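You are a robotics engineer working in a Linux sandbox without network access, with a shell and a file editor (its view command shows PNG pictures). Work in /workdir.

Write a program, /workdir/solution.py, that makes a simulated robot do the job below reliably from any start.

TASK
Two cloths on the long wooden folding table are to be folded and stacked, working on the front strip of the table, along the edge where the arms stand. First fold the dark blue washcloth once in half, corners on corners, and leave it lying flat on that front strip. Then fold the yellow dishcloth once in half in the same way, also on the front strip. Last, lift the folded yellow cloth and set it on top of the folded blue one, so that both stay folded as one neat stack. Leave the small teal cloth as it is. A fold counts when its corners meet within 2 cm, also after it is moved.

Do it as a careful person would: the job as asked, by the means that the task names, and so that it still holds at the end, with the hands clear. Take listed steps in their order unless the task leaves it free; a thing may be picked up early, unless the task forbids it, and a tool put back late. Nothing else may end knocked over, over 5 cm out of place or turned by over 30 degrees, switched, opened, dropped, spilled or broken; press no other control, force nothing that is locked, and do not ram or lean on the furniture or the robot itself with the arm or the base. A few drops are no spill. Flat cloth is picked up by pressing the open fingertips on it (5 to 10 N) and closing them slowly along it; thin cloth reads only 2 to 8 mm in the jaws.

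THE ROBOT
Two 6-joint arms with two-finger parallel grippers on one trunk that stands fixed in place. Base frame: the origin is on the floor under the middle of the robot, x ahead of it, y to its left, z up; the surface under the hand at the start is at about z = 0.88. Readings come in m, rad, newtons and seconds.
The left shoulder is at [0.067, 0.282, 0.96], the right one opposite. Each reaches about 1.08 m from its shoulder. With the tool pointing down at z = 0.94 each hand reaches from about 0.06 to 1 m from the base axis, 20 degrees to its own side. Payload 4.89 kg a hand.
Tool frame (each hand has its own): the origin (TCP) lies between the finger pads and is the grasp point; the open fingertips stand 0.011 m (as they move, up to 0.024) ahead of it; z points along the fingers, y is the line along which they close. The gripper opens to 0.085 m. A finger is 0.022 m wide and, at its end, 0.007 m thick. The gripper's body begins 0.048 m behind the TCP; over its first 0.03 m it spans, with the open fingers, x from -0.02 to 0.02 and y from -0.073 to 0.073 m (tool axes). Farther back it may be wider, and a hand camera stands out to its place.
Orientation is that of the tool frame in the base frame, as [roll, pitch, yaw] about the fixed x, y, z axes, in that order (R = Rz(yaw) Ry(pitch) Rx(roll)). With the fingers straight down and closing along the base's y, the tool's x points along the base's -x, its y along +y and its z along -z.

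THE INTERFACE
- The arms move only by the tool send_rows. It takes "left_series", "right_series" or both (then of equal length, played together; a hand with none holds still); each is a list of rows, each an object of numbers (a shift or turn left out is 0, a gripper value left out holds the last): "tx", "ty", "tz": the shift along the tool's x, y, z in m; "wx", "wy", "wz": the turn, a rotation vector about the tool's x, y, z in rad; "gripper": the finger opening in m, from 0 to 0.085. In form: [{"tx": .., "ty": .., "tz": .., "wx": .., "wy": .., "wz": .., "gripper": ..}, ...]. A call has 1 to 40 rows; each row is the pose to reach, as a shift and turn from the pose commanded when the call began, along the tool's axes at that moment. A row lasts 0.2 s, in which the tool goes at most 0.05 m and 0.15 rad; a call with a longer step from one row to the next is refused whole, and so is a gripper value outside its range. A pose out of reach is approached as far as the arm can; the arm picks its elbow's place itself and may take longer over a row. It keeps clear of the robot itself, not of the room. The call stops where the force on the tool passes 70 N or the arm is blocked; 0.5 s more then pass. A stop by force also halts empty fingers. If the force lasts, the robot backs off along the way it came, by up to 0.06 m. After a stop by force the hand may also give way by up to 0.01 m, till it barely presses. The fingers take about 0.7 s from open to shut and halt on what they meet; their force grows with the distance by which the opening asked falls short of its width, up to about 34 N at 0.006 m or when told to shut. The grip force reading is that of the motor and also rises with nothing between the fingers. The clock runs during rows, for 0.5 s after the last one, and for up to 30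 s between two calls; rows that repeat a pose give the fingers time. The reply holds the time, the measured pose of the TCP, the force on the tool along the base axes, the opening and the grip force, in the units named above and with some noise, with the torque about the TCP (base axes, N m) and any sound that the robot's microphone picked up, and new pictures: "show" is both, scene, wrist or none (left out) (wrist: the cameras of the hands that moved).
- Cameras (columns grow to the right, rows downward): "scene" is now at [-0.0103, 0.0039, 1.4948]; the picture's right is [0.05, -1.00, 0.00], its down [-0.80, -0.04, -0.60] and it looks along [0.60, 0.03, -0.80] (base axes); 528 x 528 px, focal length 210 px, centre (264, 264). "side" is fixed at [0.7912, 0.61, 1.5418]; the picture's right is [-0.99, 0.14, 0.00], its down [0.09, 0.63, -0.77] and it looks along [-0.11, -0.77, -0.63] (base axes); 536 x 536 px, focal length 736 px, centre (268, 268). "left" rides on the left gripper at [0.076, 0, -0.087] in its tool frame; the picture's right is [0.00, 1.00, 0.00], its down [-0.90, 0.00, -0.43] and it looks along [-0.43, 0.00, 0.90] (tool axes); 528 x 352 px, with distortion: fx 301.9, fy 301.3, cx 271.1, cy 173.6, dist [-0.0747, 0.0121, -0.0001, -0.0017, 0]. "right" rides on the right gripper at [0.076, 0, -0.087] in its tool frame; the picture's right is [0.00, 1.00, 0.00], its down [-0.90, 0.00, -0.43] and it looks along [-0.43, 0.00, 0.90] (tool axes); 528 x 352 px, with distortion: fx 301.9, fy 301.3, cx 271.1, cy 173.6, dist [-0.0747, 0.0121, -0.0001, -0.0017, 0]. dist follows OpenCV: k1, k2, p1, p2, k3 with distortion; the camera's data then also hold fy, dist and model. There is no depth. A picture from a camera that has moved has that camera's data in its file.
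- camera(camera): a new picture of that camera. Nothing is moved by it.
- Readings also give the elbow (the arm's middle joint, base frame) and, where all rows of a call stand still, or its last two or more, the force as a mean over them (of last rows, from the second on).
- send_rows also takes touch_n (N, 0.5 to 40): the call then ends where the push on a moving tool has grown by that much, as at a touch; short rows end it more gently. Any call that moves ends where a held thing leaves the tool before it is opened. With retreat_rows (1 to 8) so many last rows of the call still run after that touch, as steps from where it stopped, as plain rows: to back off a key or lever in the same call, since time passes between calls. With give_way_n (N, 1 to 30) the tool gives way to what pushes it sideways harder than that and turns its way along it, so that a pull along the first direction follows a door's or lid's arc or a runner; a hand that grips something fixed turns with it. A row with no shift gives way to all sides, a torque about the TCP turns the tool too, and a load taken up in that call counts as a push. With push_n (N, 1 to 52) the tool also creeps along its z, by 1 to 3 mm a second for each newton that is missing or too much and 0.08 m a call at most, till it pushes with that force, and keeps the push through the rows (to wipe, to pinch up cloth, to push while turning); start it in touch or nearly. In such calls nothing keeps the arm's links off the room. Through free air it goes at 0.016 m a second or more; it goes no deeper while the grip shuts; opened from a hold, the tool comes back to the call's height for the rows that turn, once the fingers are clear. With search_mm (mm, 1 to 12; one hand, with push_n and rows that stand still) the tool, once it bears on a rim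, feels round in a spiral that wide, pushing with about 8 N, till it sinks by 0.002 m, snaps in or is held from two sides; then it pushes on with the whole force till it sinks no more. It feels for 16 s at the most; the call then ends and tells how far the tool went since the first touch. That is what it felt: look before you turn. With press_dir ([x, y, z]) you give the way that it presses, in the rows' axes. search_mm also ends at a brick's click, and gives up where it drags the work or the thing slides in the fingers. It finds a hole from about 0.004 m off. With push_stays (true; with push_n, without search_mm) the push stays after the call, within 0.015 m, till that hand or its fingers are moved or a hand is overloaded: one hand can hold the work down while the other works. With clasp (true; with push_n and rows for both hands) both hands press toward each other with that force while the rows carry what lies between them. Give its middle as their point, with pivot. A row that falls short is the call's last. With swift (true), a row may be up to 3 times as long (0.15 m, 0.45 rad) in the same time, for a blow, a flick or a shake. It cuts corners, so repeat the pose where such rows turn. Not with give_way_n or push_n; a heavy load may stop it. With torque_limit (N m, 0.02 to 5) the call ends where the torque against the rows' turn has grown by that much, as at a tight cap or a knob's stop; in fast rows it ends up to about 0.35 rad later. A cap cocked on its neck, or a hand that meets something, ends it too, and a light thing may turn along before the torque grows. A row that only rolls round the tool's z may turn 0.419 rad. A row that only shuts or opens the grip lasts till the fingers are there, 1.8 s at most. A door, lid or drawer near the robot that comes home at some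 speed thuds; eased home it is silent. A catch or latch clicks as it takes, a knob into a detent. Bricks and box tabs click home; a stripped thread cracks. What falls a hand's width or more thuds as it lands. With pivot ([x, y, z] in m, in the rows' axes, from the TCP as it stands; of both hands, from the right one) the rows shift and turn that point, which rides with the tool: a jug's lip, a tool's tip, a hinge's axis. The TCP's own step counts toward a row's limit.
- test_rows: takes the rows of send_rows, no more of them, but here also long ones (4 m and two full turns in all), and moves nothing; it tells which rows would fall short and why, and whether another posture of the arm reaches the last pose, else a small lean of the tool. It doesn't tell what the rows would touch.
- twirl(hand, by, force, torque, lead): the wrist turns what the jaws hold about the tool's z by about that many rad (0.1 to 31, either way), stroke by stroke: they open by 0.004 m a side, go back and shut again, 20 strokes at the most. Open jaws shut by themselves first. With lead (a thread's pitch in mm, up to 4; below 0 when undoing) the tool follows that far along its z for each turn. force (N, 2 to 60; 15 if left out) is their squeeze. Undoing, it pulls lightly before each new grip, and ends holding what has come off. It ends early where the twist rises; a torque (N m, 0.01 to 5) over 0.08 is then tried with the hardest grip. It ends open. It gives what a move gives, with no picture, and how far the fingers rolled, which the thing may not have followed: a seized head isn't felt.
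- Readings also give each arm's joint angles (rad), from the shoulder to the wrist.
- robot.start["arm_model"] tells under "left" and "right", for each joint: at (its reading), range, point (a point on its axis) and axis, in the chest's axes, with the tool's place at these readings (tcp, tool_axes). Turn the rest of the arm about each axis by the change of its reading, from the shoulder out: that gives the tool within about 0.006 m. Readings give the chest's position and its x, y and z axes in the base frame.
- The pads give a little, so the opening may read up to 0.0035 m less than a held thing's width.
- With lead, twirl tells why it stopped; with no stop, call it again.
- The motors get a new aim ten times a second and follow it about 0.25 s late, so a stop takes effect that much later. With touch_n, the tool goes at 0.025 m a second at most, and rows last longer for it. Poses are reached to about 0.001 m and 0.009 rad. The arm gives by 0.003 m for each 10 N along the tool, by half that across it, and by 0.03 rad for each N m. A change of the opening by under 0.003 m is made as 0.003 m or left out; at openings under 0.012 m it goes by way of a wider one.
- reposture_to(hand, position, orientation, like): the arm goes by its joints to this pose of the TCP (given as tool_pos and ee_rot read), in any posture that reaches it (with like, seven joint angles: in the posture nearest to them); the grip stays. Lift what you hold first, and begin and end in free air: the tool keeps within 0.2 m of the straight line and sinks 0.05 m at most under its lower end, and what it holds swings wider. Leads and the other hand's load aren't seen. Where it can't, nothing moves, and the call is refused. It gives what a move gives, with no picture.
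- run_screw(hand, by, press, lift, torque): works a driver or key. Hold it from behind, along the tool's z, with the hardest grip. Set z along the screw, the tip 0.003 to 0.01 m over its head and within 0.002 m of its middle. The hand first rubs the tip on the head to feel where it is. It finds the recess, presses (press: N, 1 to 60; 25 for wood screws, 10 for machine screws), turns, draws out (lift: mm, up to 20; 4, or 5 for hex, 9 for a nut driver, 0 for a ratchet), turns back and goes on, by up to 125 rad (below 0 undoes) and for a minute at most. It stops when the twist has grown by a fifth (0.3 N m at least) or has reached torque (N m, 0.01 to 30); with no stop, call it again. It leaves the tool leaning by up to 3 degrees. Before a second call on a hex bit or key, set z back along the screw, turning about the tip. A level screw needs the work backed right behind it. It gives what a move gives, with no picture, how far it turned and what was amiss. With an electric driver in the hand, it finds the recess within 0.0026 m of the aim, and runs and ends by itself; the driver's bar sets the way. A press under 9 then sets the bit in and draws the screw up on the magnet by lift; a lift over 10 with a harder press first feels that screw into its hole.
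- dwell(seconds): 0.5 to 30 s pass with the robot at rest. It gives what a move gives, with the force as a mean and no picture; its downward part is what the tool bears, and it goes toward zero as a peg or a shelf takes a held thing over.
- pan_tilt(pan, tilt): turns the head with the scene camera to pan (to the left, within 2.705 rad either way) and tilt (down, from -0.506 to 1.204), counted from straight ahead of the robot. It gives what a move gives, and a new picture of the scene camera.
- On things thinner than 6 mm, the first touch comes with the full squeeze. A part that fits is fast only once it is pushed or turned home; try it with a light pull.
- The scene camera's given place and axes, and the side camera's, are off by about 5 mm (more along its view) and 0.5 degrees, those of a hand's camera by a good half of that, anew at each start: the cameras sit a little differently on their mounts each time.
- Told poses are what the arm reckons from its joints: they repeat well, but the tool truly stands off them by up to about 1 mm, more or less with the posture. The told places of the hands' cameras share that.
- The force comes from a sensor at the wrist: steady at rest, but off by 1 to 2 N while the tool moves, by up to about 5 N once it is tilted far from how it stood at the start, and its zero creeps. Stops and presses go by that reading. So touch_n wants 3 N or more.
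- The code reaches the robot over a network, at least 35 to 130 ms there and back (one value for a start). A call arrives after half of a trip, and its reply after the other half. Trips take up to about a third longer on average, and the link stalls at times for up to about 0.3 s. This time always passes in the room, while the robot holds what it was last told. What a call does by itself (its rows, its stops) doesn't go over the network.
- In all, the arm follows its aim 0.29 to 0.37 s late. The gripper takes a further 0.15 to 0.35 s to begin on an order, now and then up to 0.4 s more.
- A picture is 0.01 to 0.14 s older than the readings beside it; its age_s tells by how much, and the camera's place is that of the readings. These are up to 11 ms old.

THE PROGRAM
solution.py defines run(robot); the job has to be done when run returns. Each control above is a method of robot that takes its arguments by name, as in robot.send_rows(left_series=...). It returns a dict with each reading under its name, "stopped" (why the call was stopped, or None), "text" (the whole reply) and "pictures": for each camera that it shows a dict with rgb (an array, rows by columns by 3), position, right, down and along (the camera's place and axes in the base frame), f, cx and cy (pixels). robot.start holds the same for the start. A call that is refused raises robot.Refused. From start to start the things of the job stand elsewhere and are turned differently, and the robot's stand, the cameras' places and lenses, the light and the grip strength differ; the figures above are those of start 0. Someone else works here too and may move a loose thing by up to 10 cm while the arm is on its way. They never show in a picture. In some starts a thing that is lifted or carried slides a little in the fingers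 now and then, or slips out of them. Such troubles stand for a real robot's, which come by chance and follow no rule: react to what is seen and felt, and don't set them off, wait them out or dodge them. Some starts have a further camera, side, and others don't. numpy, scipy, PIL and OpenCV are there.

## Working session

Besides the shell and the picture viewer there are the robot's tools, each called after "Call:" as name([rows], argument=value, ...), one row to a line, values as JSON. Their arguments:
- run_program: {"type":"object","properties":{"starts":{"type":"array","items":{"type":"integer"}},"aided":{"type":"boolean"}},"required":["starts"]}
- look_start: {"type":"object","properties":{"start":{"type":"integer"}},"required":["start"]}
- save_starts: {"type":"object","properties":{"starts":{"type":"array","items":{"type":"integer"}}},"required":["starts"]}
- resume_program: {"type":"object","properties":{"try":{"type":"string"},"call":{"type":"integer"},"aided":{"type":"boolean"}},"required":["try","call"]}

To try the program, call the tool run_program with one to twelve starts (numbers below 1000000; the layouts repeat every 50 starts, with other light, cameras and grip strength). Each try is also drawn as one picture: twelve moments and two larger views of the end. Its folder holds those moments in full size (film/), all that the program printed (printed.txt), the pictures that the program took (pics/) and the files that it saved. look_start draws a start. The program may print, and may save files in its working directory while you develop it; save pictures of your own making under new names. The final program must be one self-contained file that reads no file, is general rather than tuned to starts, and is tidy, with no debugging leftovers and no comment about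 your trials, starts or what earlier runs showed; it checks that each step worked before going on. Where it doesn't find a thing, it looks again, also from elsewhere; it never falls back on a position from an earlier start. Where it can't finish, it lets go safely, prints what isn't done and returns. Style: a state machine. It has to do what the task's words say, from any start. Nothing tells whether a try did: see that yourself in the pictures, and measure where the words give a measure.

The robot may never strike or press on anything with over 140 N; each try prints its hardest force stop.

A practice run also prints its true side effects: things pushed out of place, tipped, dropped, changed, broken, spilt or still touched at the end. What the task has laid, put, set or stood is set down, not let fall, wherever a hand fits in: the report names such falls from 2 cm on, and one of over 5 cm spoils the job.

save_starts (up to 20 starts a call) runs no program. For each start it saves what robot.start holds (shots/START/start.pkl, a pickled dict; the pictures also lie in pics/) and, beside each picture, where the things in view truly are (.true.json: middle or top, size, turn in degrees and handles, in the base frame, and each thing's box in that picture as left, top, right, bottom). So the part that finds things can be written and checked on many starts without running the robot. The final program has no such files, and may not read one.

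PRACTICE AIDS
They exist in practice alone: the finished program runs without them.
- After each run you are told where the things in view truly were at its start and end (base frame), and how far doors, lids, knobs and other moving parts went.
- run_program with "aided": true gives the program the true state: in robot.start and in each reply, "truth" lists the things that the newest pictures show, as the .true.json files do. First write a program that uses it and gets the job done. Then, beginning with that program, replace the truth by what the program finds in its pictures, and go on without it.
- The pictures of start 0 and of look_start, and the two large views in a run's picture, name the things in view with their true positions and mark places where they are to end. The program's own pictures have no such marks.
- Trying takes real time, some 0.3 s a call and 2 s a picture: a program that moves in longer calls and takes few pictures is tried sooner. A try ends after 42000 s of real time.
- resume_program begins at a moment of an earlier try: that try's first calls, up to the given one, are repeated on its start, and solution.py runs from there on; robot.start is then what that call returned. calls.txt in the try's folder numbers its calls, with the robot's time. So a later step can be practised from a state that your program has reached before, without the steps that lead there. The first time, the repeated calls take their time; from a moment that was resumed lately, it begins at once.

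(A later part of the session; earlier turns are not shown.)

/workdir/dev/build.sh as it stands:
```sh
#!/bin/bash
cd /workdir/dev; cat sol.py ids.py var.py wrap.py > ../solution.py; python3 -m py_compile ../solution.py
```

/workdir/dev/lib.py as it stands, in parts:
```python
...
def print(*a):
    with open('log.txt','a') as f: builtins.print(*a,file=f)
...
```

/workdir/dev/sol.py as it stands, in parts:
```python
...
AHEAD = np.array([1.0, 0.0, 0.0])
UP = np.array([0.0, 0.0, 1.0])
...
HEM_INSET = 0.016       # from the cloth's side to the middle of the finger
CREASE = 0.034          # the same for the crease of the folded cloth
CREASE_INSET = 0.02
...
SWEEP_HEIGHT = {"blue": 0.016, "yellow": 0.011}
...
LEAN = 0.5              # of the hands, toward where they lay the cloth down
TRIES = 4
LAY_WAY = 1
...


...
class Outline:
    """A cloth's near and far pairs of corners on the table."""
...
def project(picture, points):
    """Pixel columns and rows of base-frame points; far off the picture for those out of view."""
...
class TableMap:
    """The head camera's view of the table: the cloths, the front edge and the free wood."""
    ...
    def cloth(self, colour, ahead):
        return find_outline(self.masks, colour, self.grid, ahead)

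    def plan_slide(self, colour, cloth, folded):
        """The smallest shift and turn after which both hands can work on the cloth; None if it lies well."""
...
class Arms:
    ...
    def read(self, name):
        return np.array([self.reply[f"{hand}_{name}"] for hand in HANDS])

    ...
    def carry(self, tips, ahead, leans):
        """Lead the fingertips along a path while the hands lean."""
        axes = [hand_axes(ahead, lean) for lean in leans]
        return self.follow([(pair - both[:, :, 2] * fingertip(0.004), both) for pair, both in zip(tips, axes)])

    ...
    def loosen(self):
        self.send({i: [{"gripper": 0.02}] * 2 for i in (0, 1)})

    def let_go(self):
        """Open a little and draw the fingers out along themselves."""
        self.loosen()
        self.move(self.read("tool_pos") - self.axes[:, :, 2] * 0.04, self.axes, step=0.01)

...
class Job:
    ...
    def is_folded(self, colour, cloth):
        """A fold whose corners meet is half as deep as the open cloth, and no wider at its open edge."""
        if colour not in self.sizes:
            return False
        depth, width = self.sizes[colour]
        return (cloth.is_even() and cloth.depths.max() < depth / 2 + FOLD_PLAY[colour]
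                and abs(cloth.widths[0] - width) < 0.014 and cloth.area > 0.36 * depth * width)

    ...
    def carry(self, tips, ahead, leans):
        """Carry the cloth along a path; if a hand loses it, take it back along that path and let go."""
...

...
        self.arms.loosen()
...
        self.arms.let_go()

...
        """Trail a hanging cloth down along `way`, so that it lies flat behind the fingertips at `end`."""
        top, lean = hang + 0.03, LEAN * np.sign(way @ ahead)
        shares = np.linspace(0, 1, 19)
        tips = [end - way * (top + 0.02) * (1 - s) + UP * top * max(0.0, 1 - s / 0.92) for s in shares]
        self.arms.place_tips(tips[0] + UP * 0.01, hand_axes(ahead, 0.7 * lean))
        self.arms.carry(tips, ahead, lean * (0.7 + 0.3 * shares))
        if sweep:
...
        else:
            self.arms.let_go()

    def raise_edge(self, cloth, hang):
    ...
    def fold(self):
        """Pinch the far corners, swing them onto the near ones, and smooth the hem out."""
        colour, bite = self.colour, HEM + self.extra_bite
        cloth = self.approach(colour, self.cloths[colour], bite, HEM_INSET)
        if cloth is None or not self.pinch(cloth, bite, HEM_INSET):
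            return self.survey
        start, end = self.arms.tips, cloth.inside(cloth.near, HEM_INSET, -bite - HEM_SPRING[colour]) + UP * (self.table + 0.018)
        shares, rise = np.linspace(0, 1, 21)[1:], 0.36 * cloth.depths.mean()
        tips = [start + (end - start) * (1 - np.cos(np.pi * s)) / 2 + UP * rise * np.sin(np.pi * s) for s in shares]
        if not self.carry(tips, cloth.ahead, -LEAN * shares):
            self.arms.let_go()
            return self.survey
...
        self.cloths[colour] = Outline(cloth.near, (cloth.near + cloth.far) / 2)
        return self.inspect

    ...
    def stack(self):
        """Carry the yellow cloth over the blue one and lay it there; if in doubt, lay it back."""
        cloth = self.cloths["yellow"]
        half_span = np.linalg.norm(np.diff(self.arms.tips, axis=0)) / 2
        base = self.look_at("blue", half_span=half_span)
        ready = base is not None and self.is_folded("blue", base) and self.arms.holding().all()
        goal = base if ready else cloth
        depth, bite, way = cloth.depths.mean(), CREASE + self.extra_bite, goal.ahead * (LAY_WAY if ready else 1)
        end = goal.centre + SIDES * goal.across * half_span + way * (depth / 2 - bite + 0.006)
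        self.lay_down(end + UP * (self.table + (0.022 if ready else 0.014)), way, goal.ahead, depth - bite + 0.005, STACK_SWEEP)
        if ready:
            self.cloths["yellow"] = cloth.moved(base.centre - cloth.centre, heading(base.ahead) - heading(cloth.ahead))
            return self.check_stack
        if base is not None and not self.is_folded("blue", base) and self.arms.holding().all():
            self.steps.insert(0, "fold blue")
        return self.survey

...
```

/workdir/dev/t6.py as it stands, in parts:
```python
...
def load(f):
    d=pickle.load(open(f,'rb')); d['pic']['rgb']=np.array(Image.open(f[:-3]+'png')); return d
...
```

View /tmp/m.png

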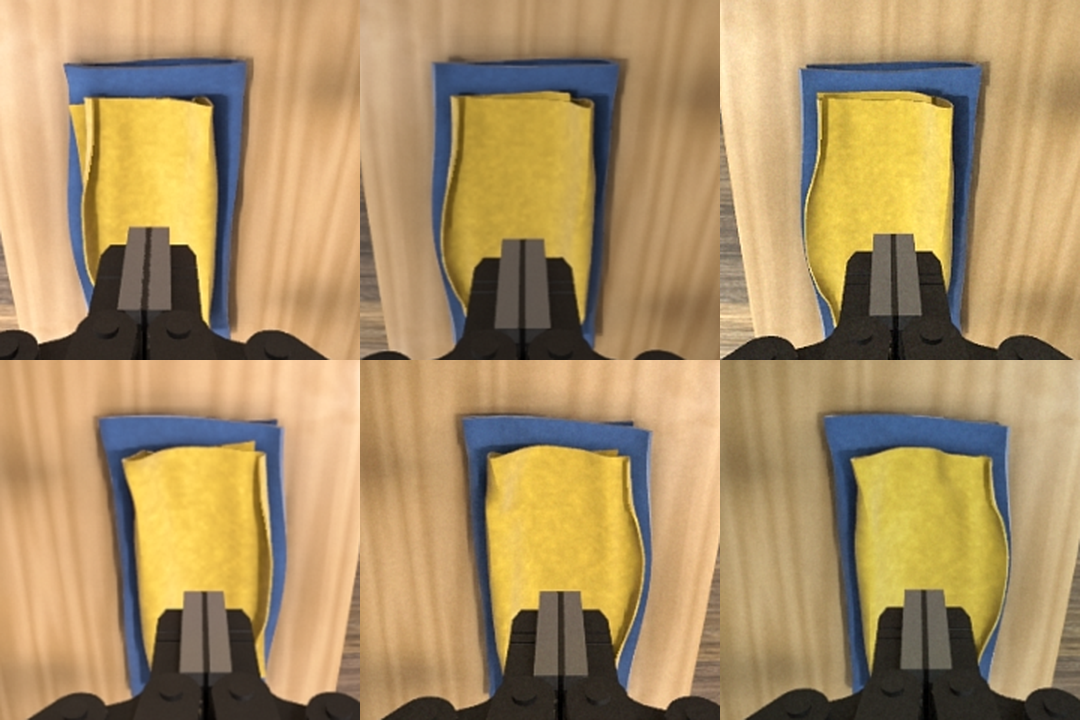

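```bash
cd /workdir/dev && python3 - <<'E'
s=open('sol.py').read()
s=s.replace("CREASE = 0.026 ","CREASE = 0.034 ")
s=s.replace('''    def lay_down(self, end, way, ahead, hang):''','''    def smooth_out(self, end, way, ahead, height):
        """Let go at `end` and draw the trailing finger over the pinched cloth, which unrolls it."""
        self.arms.loosen()
        shares, sink = np.linspace(0, 1, 9)[1:], end[:, 2:] - self.table - height
        self.arms.carry([end + way * 0.045 * s - UP * sink * min(1, 2 * s) for s in shares],
                        ahead, LEAN * np.sign(way @ ahead) * np.maximum(0, 1 - 1.3 * shares))
        self.arms.let_go()

    def lay_down(self, end, way, ahead, hang, sweep=0):''')
s=s.replace('''        self.arms.carry(tips, ahead, lean * (0.7 + 0.3 * shares))
        self.arms.let_go()
''','''        self.arms.carry(tips, ahead, lean * (0.7 + 0.3 * shares))
        if sweep:
            self.smooth_out(end, way, ahead, sweep)
        else:
            self.arms.let_go()
''')
a=s.index("        # The pinch curls the hem back;"); b=s.index("        self.cloths[colour] = Outline(cloth.near, (cloth.near")
s=s[:a]+"        self.smooth_out(end, -cloth.ahead, cloth.ahead, SWEEP_HEIGHT[colour])\n"+s[b:]
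s=s.replace("way, goal.ahead, depth - bite + 0.005)","way, goal.ahead, depth - bite + 0.005, STACK_SWEEP)")
s=s.replace("LAY_WAY = 1\n","LAY_WAY = 1\nSTACK_SWEEP = 0.02\n")
s=s.replace("cloth.area > 0.42 * depth * width","cloth.area > 0.36 * depth * width")
open('sol.py','w').write(s)
E
cat > var.py <<'E'
def pick(k,robot):
    r=np.random.default_rng(int(1e4*abs(robot.start['left_tool_pos'][0])+1e7*abs(robot.start['right_tool_pos'][1])))
    return dict(STACK_SWEEP=[0.021,0.016][int(r.integers(2))])
E
./build.sh
```

```text
(no output)
```

Call:
run_program(starts=[101,102,103,104,105,106,107,108])

```text
start 101: the program ran to its end; ended at 117 s after 77 calls; force stops 0; side effects: none; picture: runs/015_start101/film.png
truly, at the start (base frame, m): blue washcloth middle [0.578, 0.088, 0.883], its own corners [[0.471, 0.185, 0.883], [0.479, -0.013, 0.883], [0.678, -0.005, 0.884], [0.67, 0.192, 0.884]], 100% lying open; folding table front top [0.545, 0.09, 0.88], turned -90.0 degrees; yellow dishcloth middle [0.578, -0.212, 0.881], its own corners [[0.484, -0.118, 0.881], [0.471, -0.286, 0.881], [0.667, -0.302, 0.883], [0.681, -0.135, 0.881]], 100% lying open; kitchen scale tare button middle [0.714, -0.335, 0.899], slid to -0.0 (shut 0.0, open 0.002); stain brush middle [0.586, 0.29, 0.897], turned -80.0 degrees; kitchen scale middle [0.8, -0.28, 0.889], turned -90.0 degrees; sponge middle [0.586, 0.42, 0.896]; dosing cup middle [0.696, 0.46, 0.91], turned -90.0 degrees; sock drawer middle [0.647, -0.13, 0.75], slid to -0.0 (shut 0.0, open 0.336); clothes peg middle [0.985, -0.24, 0.889], turned 0.0 degrees; clothes peg leg middle [0.983, -0.251, 0.889], turned to -0.0 degrees (shut 0.0, open 22.0); clothes peg leg middle [0.983, -0.217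, 0.889], turned to -0.0 degrees (shut 0.0, open 22.0); clothes peg middle [0.985, -0.206, 0.889], turned 0.0 degrees; brass door key middle [0.835, 0.295, 0.881], turned -70.0 degrees; clothes peg leg middle [0.983, -0.183, 0.889], turned to -0.0 degrees (shut 0.0, open 22.0); clothes peg middle [0.985, -0.172, 0.889], turned 0.0 degrees
truly, at the end (base frame, m): blue washcloth middle [0.521, 0.087, 0.886], its own corners [[0.473, 0.186, 0.883], [0.481, -0.011, 0.883], [0.475, -0.01, 0.894], [0.47, 0.186, 0.89]], 55% lying open; folding table front top [0.545, 0.09, 0.88], turned -90.0 degrees; yellow dishcloth middle [0.536, 0.084, 0.896], its own corners [[0.488, 0.166, 0.893], [0.501, -0.002, 0.893], [0.512, 0.003, 0.902], [0.502, 0.168, 0.901]], 42% lying open; stain brush middle [0.586, 0.29, 0.897], turned -80.0 degrees; kitchen scale tare button middle [0.714, -0.335, 0.899], slid to -0.0 (shut 0.0, open 0.002); sponge middle [0.586, 0.42, 0.896]; kitchen scale middle [0.8, -0.28, 0.889], turned -90.0 degrees; dosing cup middle [0.696, 0.46, 0.91], turned -90.0 degrees; brass door key middle [0.835, 0.295, 0.881], turned -70.0 degrees; stain kit drawer middle [0.647, 0.31, 0.75], slid to 0.0 (shut 0.0, open 0.336); sock drawer middle [0.647, -0.13, 0.75], slid to -0.0 (shut 0.0, open 0.336)
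truly, parts that move: kitchen scale tare button slides from 0 (shut) to 2 (open) mm: -0 at the start, -0 to -0 on the way, -0 at the end; sock drawer slides from 0 (shut) to 336 (open) mm: -0 at the start, -0 to -0 on the way, -0 at the end; clothes peg leg turns from 0 (shut) to 22 (open) degrees: -0 at the start, -0 to -0 on the way, -0 at the end; clothes peg leg turns from 0 (shut) to 22 (open) degrees: -0 at the start, -0 to -0 on the way, -0 at the end; clothes peg leg turns from 0 (shut) to 22 (open) degrees: -0 at the start, -0 to -0 on the way, -0 at the end; stain kit drawer slides from 0 (shut) to 336 (open) mm: 0 at the start, 0 to 0 on the way, 0 at the end; spare pacs drawer slides from 0 (shut) to 336 (open) mm: 0 at the start, 0 to 0 on the way, 0 at the end; clothes peg leg turns from 0 (shut) to 22 (open) degrees: -0 at the start, -0 to -0 on the way, -0 at the end

start 102: the program ran to its end; ended at 153 s after 101 calls; force stops 0; side effects: none; picture: runs/015_start102/film.png
truly, at the start (base frame, m): blue washcloth middle [0.628, 0.088, 0.883], its own corners [[0.521, 0.185, 0.883], [0.529, -0.013, 0.883], [0.728, -0.005, 0.884], [0.72, 0.192, 0.884]], 100% lying open; folding table front top [0.595, 0.09, 0.88], turned -90.0 degrees; yellow dishcloth middle [0.628, -0.212, 0.881], its own corners [[0.534, -0.118, 0.881], [0.521, -0.286, 0.881], [0.717, -0.302, 0.883], [0.731, -0.135, 0.881]], 100% lying open; stain brush middle [0.625, 0.29, 0.897], turned -80.0 degrees; sponge middle [0.625, 0.42, 0.896]; kitchen scale tare button middle [0.764, -0.335, 0.899], slid to -0.0 (shut 0.0, open 0.002); dosing cup middle [0.735, 0.46, 0.91], turned -90.0 degrees; kitchen scale middle [0.85, -0.28, 0.889], turned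 -90.0 degrees; sock drawer middle [0.697, -0.13, 0.75], slid to -0.0 (shut 0.0, open 0.336); brass door key middle [0.885, 0.295, 0.881], turned -70.0 degrees; stain kit drawer middle [0.697, 0.31, 0.75], slid to 0.0 (shut 0.0, open 0.336)
truly, at the end (base frame, m): blue washcloth middle [0.574, 0.087, 0.886], its own corners [[0.524, 0.185, 0.883], [0.532, -0.012, 0.883], [0.528, -0.009, 0.895], [0.527, 0.187, 0.895]], 53% lying open; folding table front top [0.595, 0.09, 0.88], turned -90.0 degrees; yellow dishcloth middle [0.583, 0.09, 0.895], its own corners [[0.538, 0.175, 0.893], [0.538, 0.007, 0.893], [0.549, 0.011, 0.902], [0.55, 0.176, 0.902]], 46% lying open; stain brush middle [0.625, 0.29, 0.897], turned -80.0 degrees; sponge middle [0.625, 0.42, 0.896]; kitchen scale tare button middle [0.764, -0.335, 0.899], slid to -0.0 (shut 0.0, open 0.002); dosing cup middle [0.735, 0.46, 0.91], turned -90.0 degrees; kitchen scale middle [0.85, -0.28, 0.889], turned -90.0 degrees; sock drawer middle [0.697, -0.13, 0.75], slid to -0.0 (shut 0.0, open 0.336); stain kit drawer middle [0.697, 0.31, 0.75], slid to 0.0 (shut 0.0, open 0.336); brass door key middle [0.885, 0.295, 0.881], turned -70.0 degrees
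truly, parts that move: kitchen scale tare button slides from 0 (shut) to 2 (open) mm: -0 at the start, -0 to -0 on the way, -0 at the end; sock drawer slides from 0 (shut) to 336 (open) mm: -0 at the start, -0 to -0 on the way, -0 at the end; stain kit drawer slides from 0 (shut) to 336 (open) mm: 0 at the start, 0 to 0 on the way, 0 at the end; clothes peg leg turns from 0 (shut) to 22 (open) degrees: -0 at the start, -0 to -0 on the way, -0 at the end; clothes peg leg turns from 0 (shut) to 22 (open) degrees: -0 at the start, -0 to -0 on the way, -0 at the end; clothes peg leg turns from 0 (shut) to 22 (open) degrees: -0 at the start, -0 to -0 on the way, -0 at the end; spare pacs drawer slides from 0 (shut) to 336 (open) mm: 0 at the start, 0 to 0 on the way, 0 at the end; clothes peg leg turns from 0 (shut) to 22 (open) degrees: -0 at the start, -0 to -0 on the way, -0 at the end

start 103: the program ran to its end; ended at 116 s after 79 calls; force stops 0; side effects: none; picture: runs/015_start103/film.png
truly, at the start (base frame, m): blue washcloth middle [0.578, 0.038, 0.883], its own corners [[0.471, 0.135, 0.883], [0.479, -0.063, 0.883], [0.678, -0.055, 0.884], [0.67, 0.142, 0.884]], 100% lying open; folding table front top [0.545, 0.04, 0.88], turned -90.0 degrees; yellow dishcloth middle [0.578, -0.262, 0.881], its own corners [[0.484, -0.168, 0.881], [0.471, -0.336, 0.881], [0.667, -0.352, 0.883], [0.681, -0.185, 0.881]], 100% lying open; kitchen scale tare button middle [0.714, -0.385, 0.899], slid to -0.0 (shut 0.0, open 0.002); kitchen scale middle [0.8, -0.33, 0.889], turned -90.0 degrees; stain brush middle [0.577, 0.24, 0.897], turned -80.0 degrees; sponge middle [0.577, 0.37, 0.896]; hand crank washer lid middle [0.891, -0.62, 1.056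], turned to -0.0 degrees (shut 0.0, open 105.0); dosing cup middle [0.687, 0.41, 0.91], turned -90.0 degrees; clothes peg leg middle [0.983, -0.301, 0.889], turned to -0.0 degrees (shut 0.0, open 22.0); clothes peg middle [0.985, -0.29, 0.889], turned 0.0 degrees; clothes peg leg middle [0.983, -0.267, 0.889], turned to -0.0 degrees (shut 0.0, open 22.0); sock drawer middle [0.647, -0.18, 0.75], slid to -0.0 (shut 0.0, open 0.336); clothes peg middle [0.985, -0.256, 0.889], turned 0.0 degrees; clothes peg leg middle [0.983, -0.233, 0.889], turned to -0.0 degrees (shut 0.0, open 22.0); peg tray middle [0.985, -0.245, 0.892], turned -90.0 degrees
truly, at the end (base frame, m): blue washcloth middle [0.522, 0.036, 0.886], its own corners [[0.472, 0.134, 0.883], [0.48, -0.063, 0.883], [0.478, -0.06, 0.895], [0.475, 0.136, 0.892]], 53% lying open; folding table front top [0.545, 0.04, 0.88], turned -90.0 degrees; yellow dishcloth middle [0.529, 0.037, 0.895], its own corners [[0.487, 0.12, 0.894], [0.495, -0.047, 0.894], [0.49, -0.043, 0.902], [0.492, 0.121, 0.904]], 47% lying open; stain brush middle [0.577, 0.24, 0.897], turned -80.0 degrees; sponge middle [0.577, 0.37, 0.896]; dosing cup middle [0.687, 0.41, 0.91], turned -90.0 degrees; kitchen scale tare button middle [0.714, -0.385, 0.899], slid to -0.0 (shut 0.0, open 0.002); kitchen scale middle [0.8, -0.33, 0.889], turned -90.0 degrees; brass door key middle [0.835, 0.245, 0.881], turned -70.0 degrees; stain kit drawer middle [0.647, 0.26, 0.75], slid to 0.0 (shut 0.0, open 0.336); sock drawer middle [0.647, -0.18, 0.75], slid to -0.0 (shut 0.0, open 0.336)
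truly, parts that move: kitchen scale tare button slides from 0 (shut) to 2 (open) mm: -0 at the start, -0 to -0 on the way, -0 at the end; hand crank washer lid turns from 0 (shut) to 105 (open) degrees: -0 at the start, -0 to -0 on the way, -0 at the end; clothes peg leg turns from 0 (shut) to 22 (open) degrees: -0 at the start, -0 to -0 on the way, -0 at the end; clothes peg leg turns from 0 (shut) to 22 (open) degrees: -0 at the start, -0 to -0 on the way, -0 at the end; sock drawer slides from 0 (shut) to 336 (open) mm: -0 at the start, -0 to -0 on the way, -0 at the end; clothes peg leg turns from 0 (shut) to 22 (open) degrees: -0 at the start, -0 to -0 on the way, -0 at the end; stain kit drawer slides from 0 (shut) to 336 (open) mm: 0 at the start, 0 to 0 on the way, 0 at the end; spare pacs drawer slides from 0 (shut) to 336 (open) mm: 0 at the start, 0 to 0 on the way, 0 at the end

start 104: the program ran to its end; ended at 114 s after 78 calls; force stops 0; side effects: none; picture: runs/015_start104/film.png
truly, at the start (base frame, m): blue washcloth middle [0.628, 0.088, 0.883], its own corners [[0.521, 0.185, 0.883], [0.529, -0.013, 0.883], [0.728, -0.005, 0.884], [0.72, 0.192, 0.884]], 100% lying open; folding table front top [0.595, 0.09, 0.88], turned -90.0 degrees; yellow dishcloth middle [0.628, -0.212, 0.881], its own corners [[0.534, -0.118, 0.881], [0.521, -0.286, 0.881], [0.717, -0.302, 0.883], [0.731, -0.135, 0.881]], 100% lying open; stain brush middle [0.659, 0.29, 0.897], turned -80.0 degrees; sponge middle [0.659, 0.42, 0.896]; dosing cup middle [0.769, 0.46, 0.91], turned -90.0 degrees; stain kit drawer middle [0.697, 0.31, 0.75], slid to 0.0 (shut 0.0, open 0.336); kitchen scale tare button middle [0.764, -0.335, 0.899],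 slid to -0.0 (shut 0.0, open 0.002); brass door key middle [0.885, 0.295, 0.881], turned -70.0 degrees; sock drawer middle [0.697, -0.13, 0.75], slid to -0.0 (shut 0.0, open 0.336); kitchen scale middle [0.85, -0.28, 0.889], turned -90.0 degrees; teal baby washcloth middle [0.799, 0.627, 0.883], its own corners [[0.727, 0.699, 0.884], [0.729, 0.561, 0.883], [0.866, 0.558, 0.885], [0.865, 0.696, 0.883]], 100% lying open
truly, at the end (base frame, m): blue washcloth middle [0.572, 0.087, 0.886], its own corners [[0.524, 0.185, 0.883], [0.532, -0.012, 0.883], [0.525, -0.011, 0.895], [0.52, 0.185, 0.894]], 56% lying open; folding table front top [0.595, 0.09, 0.88], turned -90.0 degrees; yellow dishcloth middle [0.579, 0.085, 0.896], its own corners [[0.535, 0.168, 0.892], [0.549, 0.001, 0.892], [0.539, 0.002, 0.897], [0.539, 0.166, 0.903]], 45% lying open; stain brush middle [0.659, 0.29, 0.897], turned -80.0 degrees; sponge middle [0.659, 0.42, 0.896]; kitchen scale tare button middle [0.764, -0.335, 0.899], slid to -0.0 (shut 0.0, open 0.002); kitchen scale middle [0.85, -0.28, 0.889], turned -90.0 degrees; dosing cup middle [0.769, 0.46, 0.91], turned -90.0 degrees; stain kit drawer middle [0.697, 0.31, 0.75], slid to 0.0 (shut 0.0, open 0.336); sock drawer middle [0.697, -0.13, 0.75], slid to -0.0 (shut 0.0, open 0.336); brass door key middle [0.885, 0.295, 0.881], turned -70.0 degrees
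truly, parts that move: stain kit drawer slides from 0 (shut) to 336 (open) mm: 0 at the start, 0 to 0 on the way, 0 at the end; kitchen scale tare button slides from 0 (shut) to 2 (open) mm: -0 at the start, -0 to -0 on the way, -0 at the end; sock drawer slides from 0 (shut) to 336 (open) mm: -0 at the start, -0 to -0 on the way, -0 at the end; clothes peg leg turns from 0 (shut) to 22 (open) degrees: -0 at the start, -0 to -0 on the way, -0 at the end; clothes peg leg turns from 0 (shut) to 22 (open) degrees: -0 at the start, -0 to -0 on the way, -0 at the end; clothes peg leg turns from 0 (shut) to 22 (open) degrees: -0 at the start, -0 to -0 on the way, -0 at the end; spare pacs drawer slides from 0 (shut) to 336 (open) mm: 0 at the start, 0 to 0 on the way, 0 at the end; clothes peg leg turns from 0 (shut) to 22 (open) degrees: -0 at the start, -0 to -0 on the way, -0 at the end

start 105: the program ran to its end; ended at 121 s after 78 calls; force stops 0; side effects: none; picture: runs/015_start105/film.png
truly, at the start (base frame, m): blue washcloth middle [0.578, 0.038, 0.883], its own corners [[0.471, 0.135, 0.883], [0.479, -0.063, 0.883], [0.678, -0.055, 0.884], [0.67, 0.142, 0.884]], 100% lying open; folding table front top [0.545, 0.04, 0.88], turned -90.0 degrees; yellow dishcloth middle [0.578, -0.262, 0.881], its own corners [[0.484, -0.168, 0.881], [0.471, -0.336, 0.881], [0.667, -0.352, 0.883], [0.681, -0.185, 0.881]], 100% lying open; kitchen scale tare button middle [0.714, -0.385, 0.899], slid to -0.0 (shut 0.0, open 0.002); stain brush middle [0.672, 0.24, 0.897], turned -80.0 degrees; sponge middle [0.672, 0.37, 0.896]; kitchen scale middle [0.8, -0.33, 0.889], turned -90.0 degrees; sock drawer middle [0.647, -0.18, 0.75], slid to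 -0.0 (shut 0.0, open 0.336); dosing cup middle [0.782, 0.41, 0.91], turned -90.0 degrees; stain kit drawer middle [0.647, 0.26, 0.75], slid to 0.0 (shut 0.0, open 0.336); brass door key middle [0.835, 0.245, 0.881], turned -70.0 degrees
truly, at the end (base frame, m): blue washcloth middle [0.523, 0.037, 0.886], its own corners [[0.474, 0.135, 0.883], [0.483, -0.062, 0.883], [0.477, -0.06, 0.894], [0.474, 0.137, 0.894]], 55% lying open; folding table front top [0.545, 0.04, 0.88], turned -90.0 degrees; yellow dishcloth middle [0.533, 0.038, 0.897], its own corners [[0.497, 0.125, 0.892], [0.493, -0.042, 0.892], [0.495, -0.041, 0.902], [0.5, 0.124, 0.903]], 43% lying open; stain brush middle [0.672, 0.24, 0.897], turned -80.0 degrees; sponge middle [0.672, 0.37, 0.896]; kitchen scale tare button middle [0.714, -0.385, 0.899], slid to -0.0 (shut 0.0, open 0.002); kitchen scale middle [0.8, -0.33, 0.889], turned -90.0 degrees; dosing cup middle [0.782, 0.41, 0.91], turned -90.0 degrees; brass door key middle [0.835, 0.245, 0.881], turned -70.0 degrees; stain kit drawer middle [0.647, 0.26, 0.75], slid to 0.0 (shut 0.0, open 0.336); sock drawer middle [0.647, -0.18, 0.75], slid to -0.0 (shut 0.0, open 0.336)
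truly, parts that move: kitchen scale tare button slides from 0 (shut) to 2 (open) mm: -0 at the start, -0 to -0 on the way, -0 at the end; sock drawer slides from 0 (shut) to 336 (open) mm: -0 at the start, -0 to -0 on the way, -0 at the end; stain kit drawer slides from 0 (shut) to 336 (open) mm: 0 at the start, 0 to 0 on the way, 0 at the end; clothes peg leg turns from 0 (shut) to 22 (open) degrees: -0 at the start, -0 to -0 on the way, -0 at the end; clothes peg leg turns from 0 (shut) to 22 (open) degrees: -0 at the start, -0 to -0 on the way, -0 at the end; clothes peg leg turns from 0 (shut) to 22 (open) degrees: -0 at the start, -0 to -0 on the way, -0 at the end; spare pacs drawer slides from 0 (shut) to 336 (open) mm: 0 at the start, 0 to 0 on the way, 0 at the end; clothes peg leg turns from 0 (shut) to 22 (open) degrees: -0 at the start, -0 to -0 on the way, -0 at the end

start 106: the program ran to its end; ended at 116 s after 78 calls; force stops 0; side effects: none; picture: runs/015_start106/film.png
truly, at the start (base frame, m): blue washcloth middle [0.578, 0.038, 0.883], its own corners [[0.471, 0.135, 0.883], [0.479, -0.063, 0.883], [0.678, -0.055, 0.884], [0.67, 0.142, 0.884]], 100% lying open; folding table front top [0.545, 0.04, 0.88], turned -90.0 degrees; yellow dishcloth middle [0.578, -0.262, 0.881], its own corners [[0.484, -0.168, 0.881], [0.471, -0.336, 0.881], [0.667, -0.352, 0.883], [0.681, -0.185, 0.881]], 100% lying open; kitchen scale tare button middle [0.714, -0.385, 0.899], slid to -0.0 (shut 0.0, open 0.002); kitchen scale middle [0.8, -0.33, 0.889], turned -90.0 degrees; stain brush middle [0.609, 0.24, 0.897], turned -80.0 degrees; sponge middle [0.609, 0.37, 0.896]; dosing cup middle [0.719, 0.41, 0.91], turned -90.0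 degrees; brass door key middle [0.835, 0.245, 0.881], turned -70.0 degrees; hand crank washer lid middle [0.891, -0.62, 1.056], turned to -0.0 degrees (shut 0.0, open 105.0); sock drawer middle [0.647, -0.18, 0.75], slid to -0.0 (shut 0.0, open 0.336); clothes peg leg middle [0.983, -0.301, 0.889], turned to -0.0 degrees (shut 0.0, open 22.0); clothes peg middle [0.985, -0.29, 0.889], turned 0.0 degrees; clothes peg leg middle [0.983, -0.267, 0.889], turned to -0.0 degrees (shut 0.0, open 22.0); clothes peg middle [0.985, -0.256, 0.889], turned 0.0 degrees; hand washer crank middle [0.9, -0.635, 1.001], turned to -0.0 degrees (shut 0.0, open 360.0)
truly, at the end (base frame, m): blue washcloth middle [0.524, 0.038, 0.886], its own corners [[0.475, 0.136, 0.883], [0.483, -0.061, 0.883], [0.48, -0.06, 0.895], [0.475, 0.137, 0.895]], 53% lying open; folding table front top [0.545, 0.04, 0.88], turned -90.0 degrees; yellow dishcloth middle [0.536, 0.038, 0.897], its own corners [[0.486, 0.12, 0.892], [0.501, -0.047, 0.892], [0.509, -0.044, 0.902], [0.498, 0.121, 0.902]], 43% lying open; stain brush middle [0.609, 0.24, 0.897], turned -80.0 degrees; sponge middle [0.609, 0.37, 0.896]; kitchen scale tare button middle [0.714, -0.385, 0.899], slid to -0.0 (shut 0.0, open 0.002); dosing cup middle [0.719, 0.41, 0.91], turned -90.0 degrees; kitchen scale middle [0.8, -0.33, 0.889], turned -90.0 degrees; sock drawer middle [0.647, -0.18, 0.75], slid to -0.0 (shut 0.0, open 0.336); stain kit drawer middle [0.647, 0.26, 0.75], slid to 0.0 (shut 0.0, open 0.336)
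truly, parts that move: kitchen scale tare button slides from 0 (shut) to 2 (open) mm: -0 at the start, -0 to -0 on the way, -0 at the end; hand crank washer lid turns from 0 (shut) to 105 (open) degrees: -0 at the start, -0 to -0 on the way, -0 at the end; sock drawer slides from 0 (shut) to 336 (open) mm: -0 at the start, -0 to -0 on the way, -0 at the end; clothes peg leg turns from 0 (shut) to 22 (open) degrees: -0 at the start, -0 to -0 on the way, -0 at the end; clothes peg leg turns from 0 (shut) to 22 (open) degrees: -0 at the start, -0 to -0 on the way, -0 at the end; hand washer crank turns from 0 (shut) to 360 (open) degrees: -0 at the start, -0 to -0 on the way, -0 at the end; stain kit drawer slides from 0 (shut) to 336 (open) mm: 0 at the start, 0 to 0 on the way, 0 at the end; clothes peg leg turns from 0 (shut) to 22 (open) degrees: -0 at the start, -0 to -0 on the way, -0 at the end

start 107: the program ran to its end; ended at 114 s after 78 calls; force stops 0; side effects: none; picture: runs/015_start107/film.png
truly, at the start (base frame, m): blue washcloth middle [0.628, -0.012, 0.883], its own corners [[0.521, 0.085, 0.883], [0.529, -0.113, 0.883], [0.728, -0.105, 0.884], [0.72, 0.092, 0.884]], 100% lying open; folding table front top [0.595, -0.01, 0.88], turned -90.0 degrees; yellow dishcloth middle [0.628, -0.312, 0.881], its own corners [[0.534, -0.218, 0.881], [0.521, -0.386, 0.881], [0.717, -0.402, 0.883], [0.731, -0.235, 0.881]], 100% lying open; kitchen scale tare button middle [0.764, -0.435, 0.899], slid to -0.0 (shut 0.0, open 0.002); kitchen scale middle [0.85, -0.38, 0.889], turned -90.0 degrees; stain brush middle [0.812, 0.19, 0.897], turned -80.0 degrees; sponge middle [0.812, 0.32, 0.896]; stain kit drawer middle [0.697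, 0.21, 0.75], slid to 0.0 (shut 0.0, open 0.336); sock drawer middle [0.697, -0.23, 0.75], slid to -0.0 (shut 0.0, open 0.336); brass door key middle [0.885, 0.195, 0.881], turned -70.0 degrees
truly, at the end (base frame, m): blue washcloth middle [0.572, -0.014, 0.886], its own corners [[0.523, 0.085, 0.883], [0.53, -0.112, 0.883], [0.526, -0.111, 0.894], [0.522, 0.085, 0.891]], 54% lying open; folding table front top [0.595, -0.01, 0.88], turned -90.0 degrees; yellow dishcloth middle [0.578, -0.013, 0.896], its own corners [[0.533, 0.072, 0.894], [0.538, -0.096, 0.893], [0.547, -0.093, 0.902], [0.544, 0.071, 0.904]], 46% lying open; stain brush middle [0.812, 0.19, 0.897], turned -80.0 degrees; sponge middle [0.812, 0.32, 0.896]; kitchen scale tare button middle [0.764, -0.435, 0.899], slid to -0.0 (shut 0.0, open 0.002); stain kit drawer middle [0.697, 0.21, 0.75], slid to 0.0 (shut 0.0, open 0.336); sock drawer middle [0.697, -0.23, 0.75], slid to -0.0 (shut 0.0, open 0.336); brass door key middle [0.885, 0.195, 0.881], turned -70.0 degrees; kitchen scale middle [0.85, -0.38, 0.889], turned -90.0 degrees
truly, parts that move: kitchen scale tare button slides from 0 (shut) to 2 (open) mm: -0 at the start, -0 to -0 on the way, -0 at the end; stain kit drawer slides from 0 (shut) to 336 (open) mm: 0 at the start, 0 to 0 on the way, 0 at the end; sock drawer slides from 0 (shut) to 336 (open) mm: -0 at the start, -0 to -0 on the way, -0 at the end; clothes peg leg turns from 0 (shut) to 22 (open) degrees: -0 at the start, -0 to -0 on the way, -0 at the end; clothes peg leg turns from 0 (shut) to 22 (open) degrees: -0 at the start, -0 to -0 on the way, -0 at the end; clothes peg leg turns from 0 (shut) to 22 (open) degrees: -0 at the start, -0 to -0 on the way, -0 at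 the end; spare pacs drawer slides from 0 (shut) to 336 (open) mm: 0 at the start, 0 to 0 on the way, 0 at the end; clothes peg leg turns from 0 (shut) to 22 (open) degrees: -0 at the start, -0 to -0 on the way, -0 at the end

start 108: the program ran to its end; ended at 117 s after 78 calls; force stops 0; side effects: none; picture: runs/015_start108/film.png
truly, at the start (base frame, m): blue washcloth middle [0.578, 0.088, 0.883], its own corners [[0.471, 0.185, 0.883], [0.479, -0.013, 0.883], [0.678, -0.005, 0.884], [0.67, 0.192, 0.884]], 100% lying open; folding table front top [0.545, 0.09, 0.88], turned -90.0 degrees; yellow dishcloth middle [0.578, -0.212, 0.881], its own corners [[0.484, -0.118, 0.881], [0.471, -0.286, 0.881], [0.667, -0.302, 0.883], [0.681, -0.135, 0.881]], 100% lying open; kitchen scale tare button middle [0.714, -0.335, 0.899], slid to -0.0 (shut 0.0, open 0.002); stain brush middle [0.575, 0.29, 0.897], turned -80.0 degrees; kitchen scale middle [0.8, -0.28, 0.889], turned -90.0 degrees; sponge middle [0.575, 0.42, 0.896]; dosing cup middle [0.685, 0.46, 0.91], turned -90.0 degrees; sock drawer middle [0.647, -0.13, 0.75], slid to -0.0 (shut 0.0, open 0.336); brass door key middle [0.835, 0.295, 0.881], turned -70.0 degrees; stain kit drawer middle [0.647, 0.31, 0.75], slid to 0.0 (shut 0.0, open 0.336); clothes peg middle [0.985, -0.24, 0.889], turned 0.0 degrees; clothes peg leg middle [0.983, -0.251, 0.889], turned to -0.0 degrees (shut 0.0, open 22.0); clothes peg leg middle [0.983, -0.217, 0.889], turned to -0.0 degrees (shut 0.0, open 22.0); clothes peg middle [0.985, -0.206, 0.889], turned 0.0 degrees; clothes peg leg middle [0.983, -0.183, 0.889], turned to -0.0 degrees (shut 0.0, open 22.0)
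truly, at the end (base frame, m): blue washcloth middle [0.525, 0.085, 0.886], its own corners [[0.476, 0.186, 0.883], [0.479, -0.012, 0.883], [0.483, -0.013, 0.895], [0.477, 0.182, 0.891]], 54% lying open; folding table front top [0.545, 0.09, 0.88], turned -90.0 degrees; yellow dishcloth middle [0.536, 0.082, 0.897], its own corners [[0.485, 0.162, 0.894], [0.506, -0.005, 0.893], [0.501, 0.001, 0.9], [0.499, 0.165, 0.904]], 44% lying open; stain brush middle [0.575, 0.29, 0.897], turned -80.0 degrees; kitchen scale tare button middle [0.714, -0.335, 0.899], slid to -0.0 (shut 0.0, open 0.002); sponge middle [0.575, 0.42, 0.896]; kitchen scale middle [0.8, -0.28, 0.889], turned -90.0 degrees; dosing cup middle [0.685, 0.46, 0.91], turned -90.0 degrees; brass door key middle [0.835, 0.295, 0.881], turned -70.0 degrees; sock drawer middle [0.647, -0.13, 0.75], slid to -0.0 (shut 0.0, open 0.336); stain kit drawer middle [0.647, 0.31, 0.75], slid to 0.0 (shut 0.0, open 0.336)
truly, parts that move: kitchen scale tare button slides from 0 (shut) to 2 (open) mm: -0 at the start, -0 to -0 on the way, -0 at the end; sock drawer slides from 0 (shut) to 336 (open) mm: -0 at the start, -0 to -0 on the way, -0 at the end; stain kit drawer slides from 0 (shut) to 336 (open) mm: 0 at the start, 0 to 0 on the way, 0 at the end; clothes peg leg turns from 0 (shut) to 22 (open) degrees: -0 at the start, -0 to -0 on the way, -0 at the end; clothes peg leg turns from 0 (shut) to 22 (open) degrees: -0 at the start, -0 to -0 on the way, -0 at the end; clothes peg leg turns from 0 (shut) to 22 (open) degrees: -0 at the start, -0 to -0 on the way, -0 at the end; spare pacs drawer slides from 0 (shut) to 336 (open) mm: 0 at the start, 0 to 0 on the way, 0 at the end; hand crank washer lid turns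 from 0 (shut) to 105 (open) degrees: -0 at the start, -0 to -0 on the way, -0 at the end
```

```bash
cd /workdir/dev && python3 rep.py 015 | sed -e 's/surve inspe //g; s/gap None \[0.\] top None//'; grep -n "STATE\|NOTE" ../runs/015_start102/log.txt | cut -c1-260 | sed -n 12,34p
```

```text
015_start101 {'id': 2, 'STACK_SWEEP': 0.016} off [2.2, 2.2] 
    inspect blue D [95, 100] W [195, 200] fill 0.932 area 0.533 
    inspect yell D [90, 94] W [169, 174] fill 0.914 area 0.514 
    check_stack yell D [81, 78] W [167, 168] fill 0.946 area 0.411 
     fold:3.1/4.7>3.1/4.7 inspe surve slide fold:1.9/3.1>1.9/2.5 inspe grasp:5.9/5.9>5.9/3.1 stack:5.9/3.1>5.9/3.1 check
015_start102 {'id': 16, 'STACK_SWEEP': 0.021} off [1.2, 1.8] 
    inspect blue D [98, 98] W [192, 197] fill 0.914 area 0.524 
    inspect yell D [95, 90] W [167, 172] fill 0.91 area 0.519 
    check_stack yell D [82, 84] W [166, 169] fill 0.911 area 0.442 
     fold:4.0/3.6>3.6/3.6 inspe surve slide surve slide surve slide surve slide fold:2.0/2.0>2.0/2.0 inspe grasp:3.6/6.0>3.6/4.8 stack:3.2/4.8>3.2/3.2 check
015_start103 {'id': 3, 'STACK_SWEEP': 0.021} off [-2.9, -2.7] 
    inspect blue D [101, 98] W [201, 208] fill 0.926 area 0.526 
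    inspect yell D [97, 95] W [176, 181] fill 0.906 area 0.531 
    check_stack yell D [84, 82] W [174, 175] fill 0.912 area 0.459 
     fold:4.3/3.7>3.7/3.7 inspe surve slide fold:1.9/1.9>1.9/1.9 inspe grasp:3.1/5.9>3.1/5.9 stack:3.1/5.9>2.8/5.9 check
015_start104 {'id': 9, 'STACK_SWEEP': 0.021} off [0.0, 1.4] 
    inspect blue D [98, 100] W [192, 200] fill 0.941 area 0.539 
    inspect yell D [93, 97] W [168, 174] fill 0.925 area 0.533 
    check_stack yell D [79, 82] W [166, 170] fill 0.904 area 0.443 
     fold:4.1/3.6>3.6/3.6 inspe surve slide fold:1.9/3.6>1.9/1.9 inspe grasp:3.1/3.6>3.1/3.6 stack:3.1/3.6>2.9/3.1 check
015_start105 {'id': 10, 'STACK_SWEEP': 0.021} off [2.4, 2.4] 
    inspect blue D [98, 99] W [198, 204] fill 0.944 area 0.535 
    inspect yell D [91, 91] W [174, 178] fill 0.918 area 0.525 
    check_stack yell D [72, 78] W [174, 175] fill 0.901 area 0.428 
     fold:4.0/4.8>3.6/4.8 inspe surve slide fold:2.0/2.0>2.0/2.0 inspe grasp:8.0/5.2>8.0/3.2 stack:8.4/3.2>8.0/3.2 check
015_start106 {'id': 2, 'STACK_SWEEP': 0.021} off [-0.2, -1.4] 
    inspect blue D [97, 98] W [196, 202] fill 0.932 area 0.527 
    inspect yell D [94, 91] W [171, 176] fill 0.92 area 0.518 
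    check_stack yell D [81, 75] W [171, 172] fill 0.915 area 0.426 
     fold:4.0/3.6>4.0/3.6 inspe surve slide fold:2.0/2.9>2.0/2.0 inspe grasp:3.2/6.5>3.2/5.9 stack:3.2/5.9>3.2/6.5 check
015_start107 {'id': 3, 'STACK_SWEEP': 0.021} off [1.4, -1.9] 
    inspect blue D [98, 99] W [194, 202] fill 0.926 area 0.529 
    inspect yell D [92, 93] W [170, 176] fill 0.908 area 0.521 
    check_stack yell D [85, 83] W [169, 169] fill 0.926 area 0.449 
     fold:4.0/5.3>2.3/5.0 inspe surve slide fold:2.0/2.0>2.0/2.0 inspe grasp:3.6/4.3>3.6/4.3 stack:3.6/4.3>3.6/3.6 check
015_start108 {'id': 0, 'STACK_SWEEP': 0.021} off [0.2, -1.7] 
    inspect blue D [95, 97] W [190, 197] fill 0.943 area 0.526 
    inspect yell D [91, 94] W [165, 170] fill 0.905 area 0.516 
    check_stack yell D [80, 76] W [164, 164] fill 0.912 area 0.425 
     fold:3.9/4.8>3.6/4.8 inspe surve slide fold:2.8/2.8>2.8/2.5 inspe grasp:3.9/3.1>3.6/3.1 stack:3.6/3.1>3.1/2.8 check
34:STATE slide ['fold yellow']
40:STATE survey ['fold yellow']
43:STATE slide ['fold yellow']
49:STATE survey ['fold yellow']
52:STATE slide ['fold yellow']
58:STATE survey ['fold yellow']
61:STATE inspect ['fold yellow']
63:NOTE {'what': 'look_at', 'state': 'inspect', 'colour': 'yellow', 'depths': [196, 192], 'widths': [167, 167], 'near': [[498, -77], [489, -243]], 'far': [[693, -97], [680, -264]], 'fill': 0.943, 'area': 0.034, 'size': 0, 'off': [1.2, 1.8]}
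64:STATE fold ['fold yellow']
66:NOTE {'what': 'approach', 'state': 'fold', 'colour': 'yellow', 'depths': [196, 193], 'widths': [167, 167], 'near': [[498, -77], [489, -243]], 'far': [[693, -97], [681, -264]], 'fill': 0.0, 'area': 0.0, 'size': [194, 167], 'off': [1.2, 1.8]}
77:STATE inspect ['fold yellow']
79:NOTE {'what': 'look_at', 'state': 'inspect', 'colour': 'yellow', 'depths': [95, 90], 'widths': [167, 172], 'near': [[497, -76], [486, -243]], 'far': [[593, -83], [576, -255]], 'fill': 0.91, 'area': 0.519, 'size': [194, 167], 'off': [1.2, 1.8]}
80:STATE survey ['stack']
82:STATE inspect ['stack']
84:NOTE {'what': 'look_at', 'state': 'inspect', 'colour': 'yellow', 'depths': [96, 90], 'widths': [168, 172], 'near': [[498, -75], [486, -243]], 'far': [[593, -84], [576, -255]], 'fill': 0.904, 'area': 0.517, 'size': [194, 167], 'off': [1.2, 1.8]}
85:STATE grasp_crease ['stack']
87:NOTE {'what': 'approach', 'state': 'grasp_crease', 'colour': 'yellow', 'depths': [94, 89], 'widths': [168, 172], 'near': [[498, -75], [486, -243]], 'far': [[591, -84], [575, -255]], 'fill': 0.0, 'area': 0.0, 'size': [194, 167], 'off': [1.2, 1.8]}
94:STATE stack ['stack']
96:NOTE {'what': 'look_at', 'state': 'stack', 'colour': 'blue', 'depths': [98, 97], 'widths': [193, 199], 'near': [[525, 185], [531, -8]], 'far': [[623, 189], [628, -10]], 'fill': 0.918, 'area': 0.525, 'size': [195, 194], 'off': [1.2, 1.8]}
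103:STATE check_stack ['stack']
105:NOTE {'what': 'look_at', 'state': 'check_stack', 'colour': 'yellow', 'depths': [82, 84], 'widths': [166, 169], 'near': [[540, 174], [545, 8]], 'far': [[622, 175], [629, 6]], 'fill': 0.911, 'area': 0.442, 'size': [194, 167], 'off': [1.2, 1.8]}
```

```bash
cd /workdir/dev
sed -n 30,61p ../runs/015_start102/log.txt | cut -c1-150 | grep -v "Fz=-\?0.[0-9] g=85" | sed -e 's/\[5[45][0-9], 2[12][0-9], 11[34][0-9]\] Fz=[^|]*|//' 
cat > t7.py <<'E'
import sys,pickle,glob,numpy as np,cv2
from PIL import Image
import sol
from sol import *
np.set_printoptions(precision=4,suppress=True)
ims=[]
for f in sorted(glob.glob(sys.argv[1]+'/v*_scene_survey.pkl'))[1:6]:
    p=pickle.load(open(f,'rb'))['pic']; p['rgb']=np.array(Image.open(f[:-3]+'png'))
    t=TableMap(p,0.882); c=t.cloth('yellow',AHEAD)
    print(f[-22:],'front',round(t.front,4),t.ahead[:2],'near',c.near[:,:2].ravel(),'far',c.far[:,:2].ravel(),t.plan_slide('yellow',c,False))
    px=project(p,t.grid+UP*0.882); im=cv2.remap(p['rgb'],px,None,cv2.INTER_LINEAR)
    m=im.copy(); m[~t.masks['wood']&~t.masks['yellow']]=(255,0,255)
    ims.append(np.vstack([im[::-1,::-1][20:150,170:300],m[::-1,::-1][20:150,170:300]]))
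Image.fromarray(np.hstack(ims)).resize((260*len(ims),520),Image.NEAREST).save('/tmp/m.png')
E
python3 t7.py ../runs/015_start102
```

```text
   [42.8] push  [615, -198, 892] Fz=4.9 g=85.6 gf=0.7 
STATE survey ['fold yellow']
   [45.8] move  [550, -220, 1140] Fz=-0.5 g=84.8 gf=0.1 
STATE slide ['fold yellow']
   [52.4] push  [612, -196, 899] Fz=0.2 g=84.8 gf=0.0 
   [54.0] push  [612, -196, 892] Fz=2.9 g=85.2 gf=0.9 
   [55.1] push  [598, -187, 892] Fz=3.7 g=85.6 gf=1.3 
STATE survey ['fold yellow']
STATE slide ['fold yellow']
   [64.8] push  [598, -188, 900] Fz=-0.4 g=84.8 gf=0.2 
   [66.6] push  [598, -188, 892] Fz=4.2 g=85.2 gf=1.1 
   [67.7] push  [612, -188, 892] Fz=6.2 g=85.2 gf=1.0 
STATE survey ['fold yellow']
STATE slide ['fold yellow']
   [77.5] push  [612, -187, 899] Fz=-0.1 g=84.8 gf=0.0 
   [79.2] push  [612, -187, 892] Fz=3.9 g=85.2 gf=0.9 
   [80.3] push  [598, -177, 892] Fz=3.7 g=85.6 gf=0.5 
STATE survey ['fold yellow']
STATE inspect ['fold yellow']
2/v08_scene_survey.pkl front 0.4958 [ 0.9998 -0.0204] near [ 0.5492 -0.126   0.5333 -0.2902] far [ 0.7424 -0.146   0.7292 -0.3088] (array([-0.025,  0.02 ,  0.   ]), np.float64(5.551115123125783e-16))
2/v09_scene_survey.pkl front 0.46 [ 0.9723 -0.2337] near [ 0.5214 -0.1021  0.5067 -0.2668] far [ 0.7179 -0.1254  0.7018 -0.29  ] (array([-0.015,  0.01 ,  0.   ]), np.float64(5.551115123125783e-16))
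2/v10_scene_survey.pkl front 0.4958 [ 0.9999 -0.017 ] near [ 0.5058 -0.094   0.4933 -0.2587] far [ 0.7025 -0.1169  0.688  -0.2822] (array([0.015, 0.   , 0.   ]), np.float64(5.551115123125783e-16))
2/v11_scene_survey.pkl front 0.459 [ 0.9708 -0.2398] near [ 0.5217 -0.0939  0.5069 -0.258 ] far [ 0.7177 -0.1181  0.7021 -0.2781] (array([-0.015,  0.01 ,  0.   ]), np.float64(5.551115123125783e-16))
2/v12_scene_survey.pkl front 0.459 [ 0.9712 -0.2381] near [ 0.506  -0.0818  0.4934 -0.247 ] far [ 0.7018 -0.1062  0.6862 -0.2702] None
```

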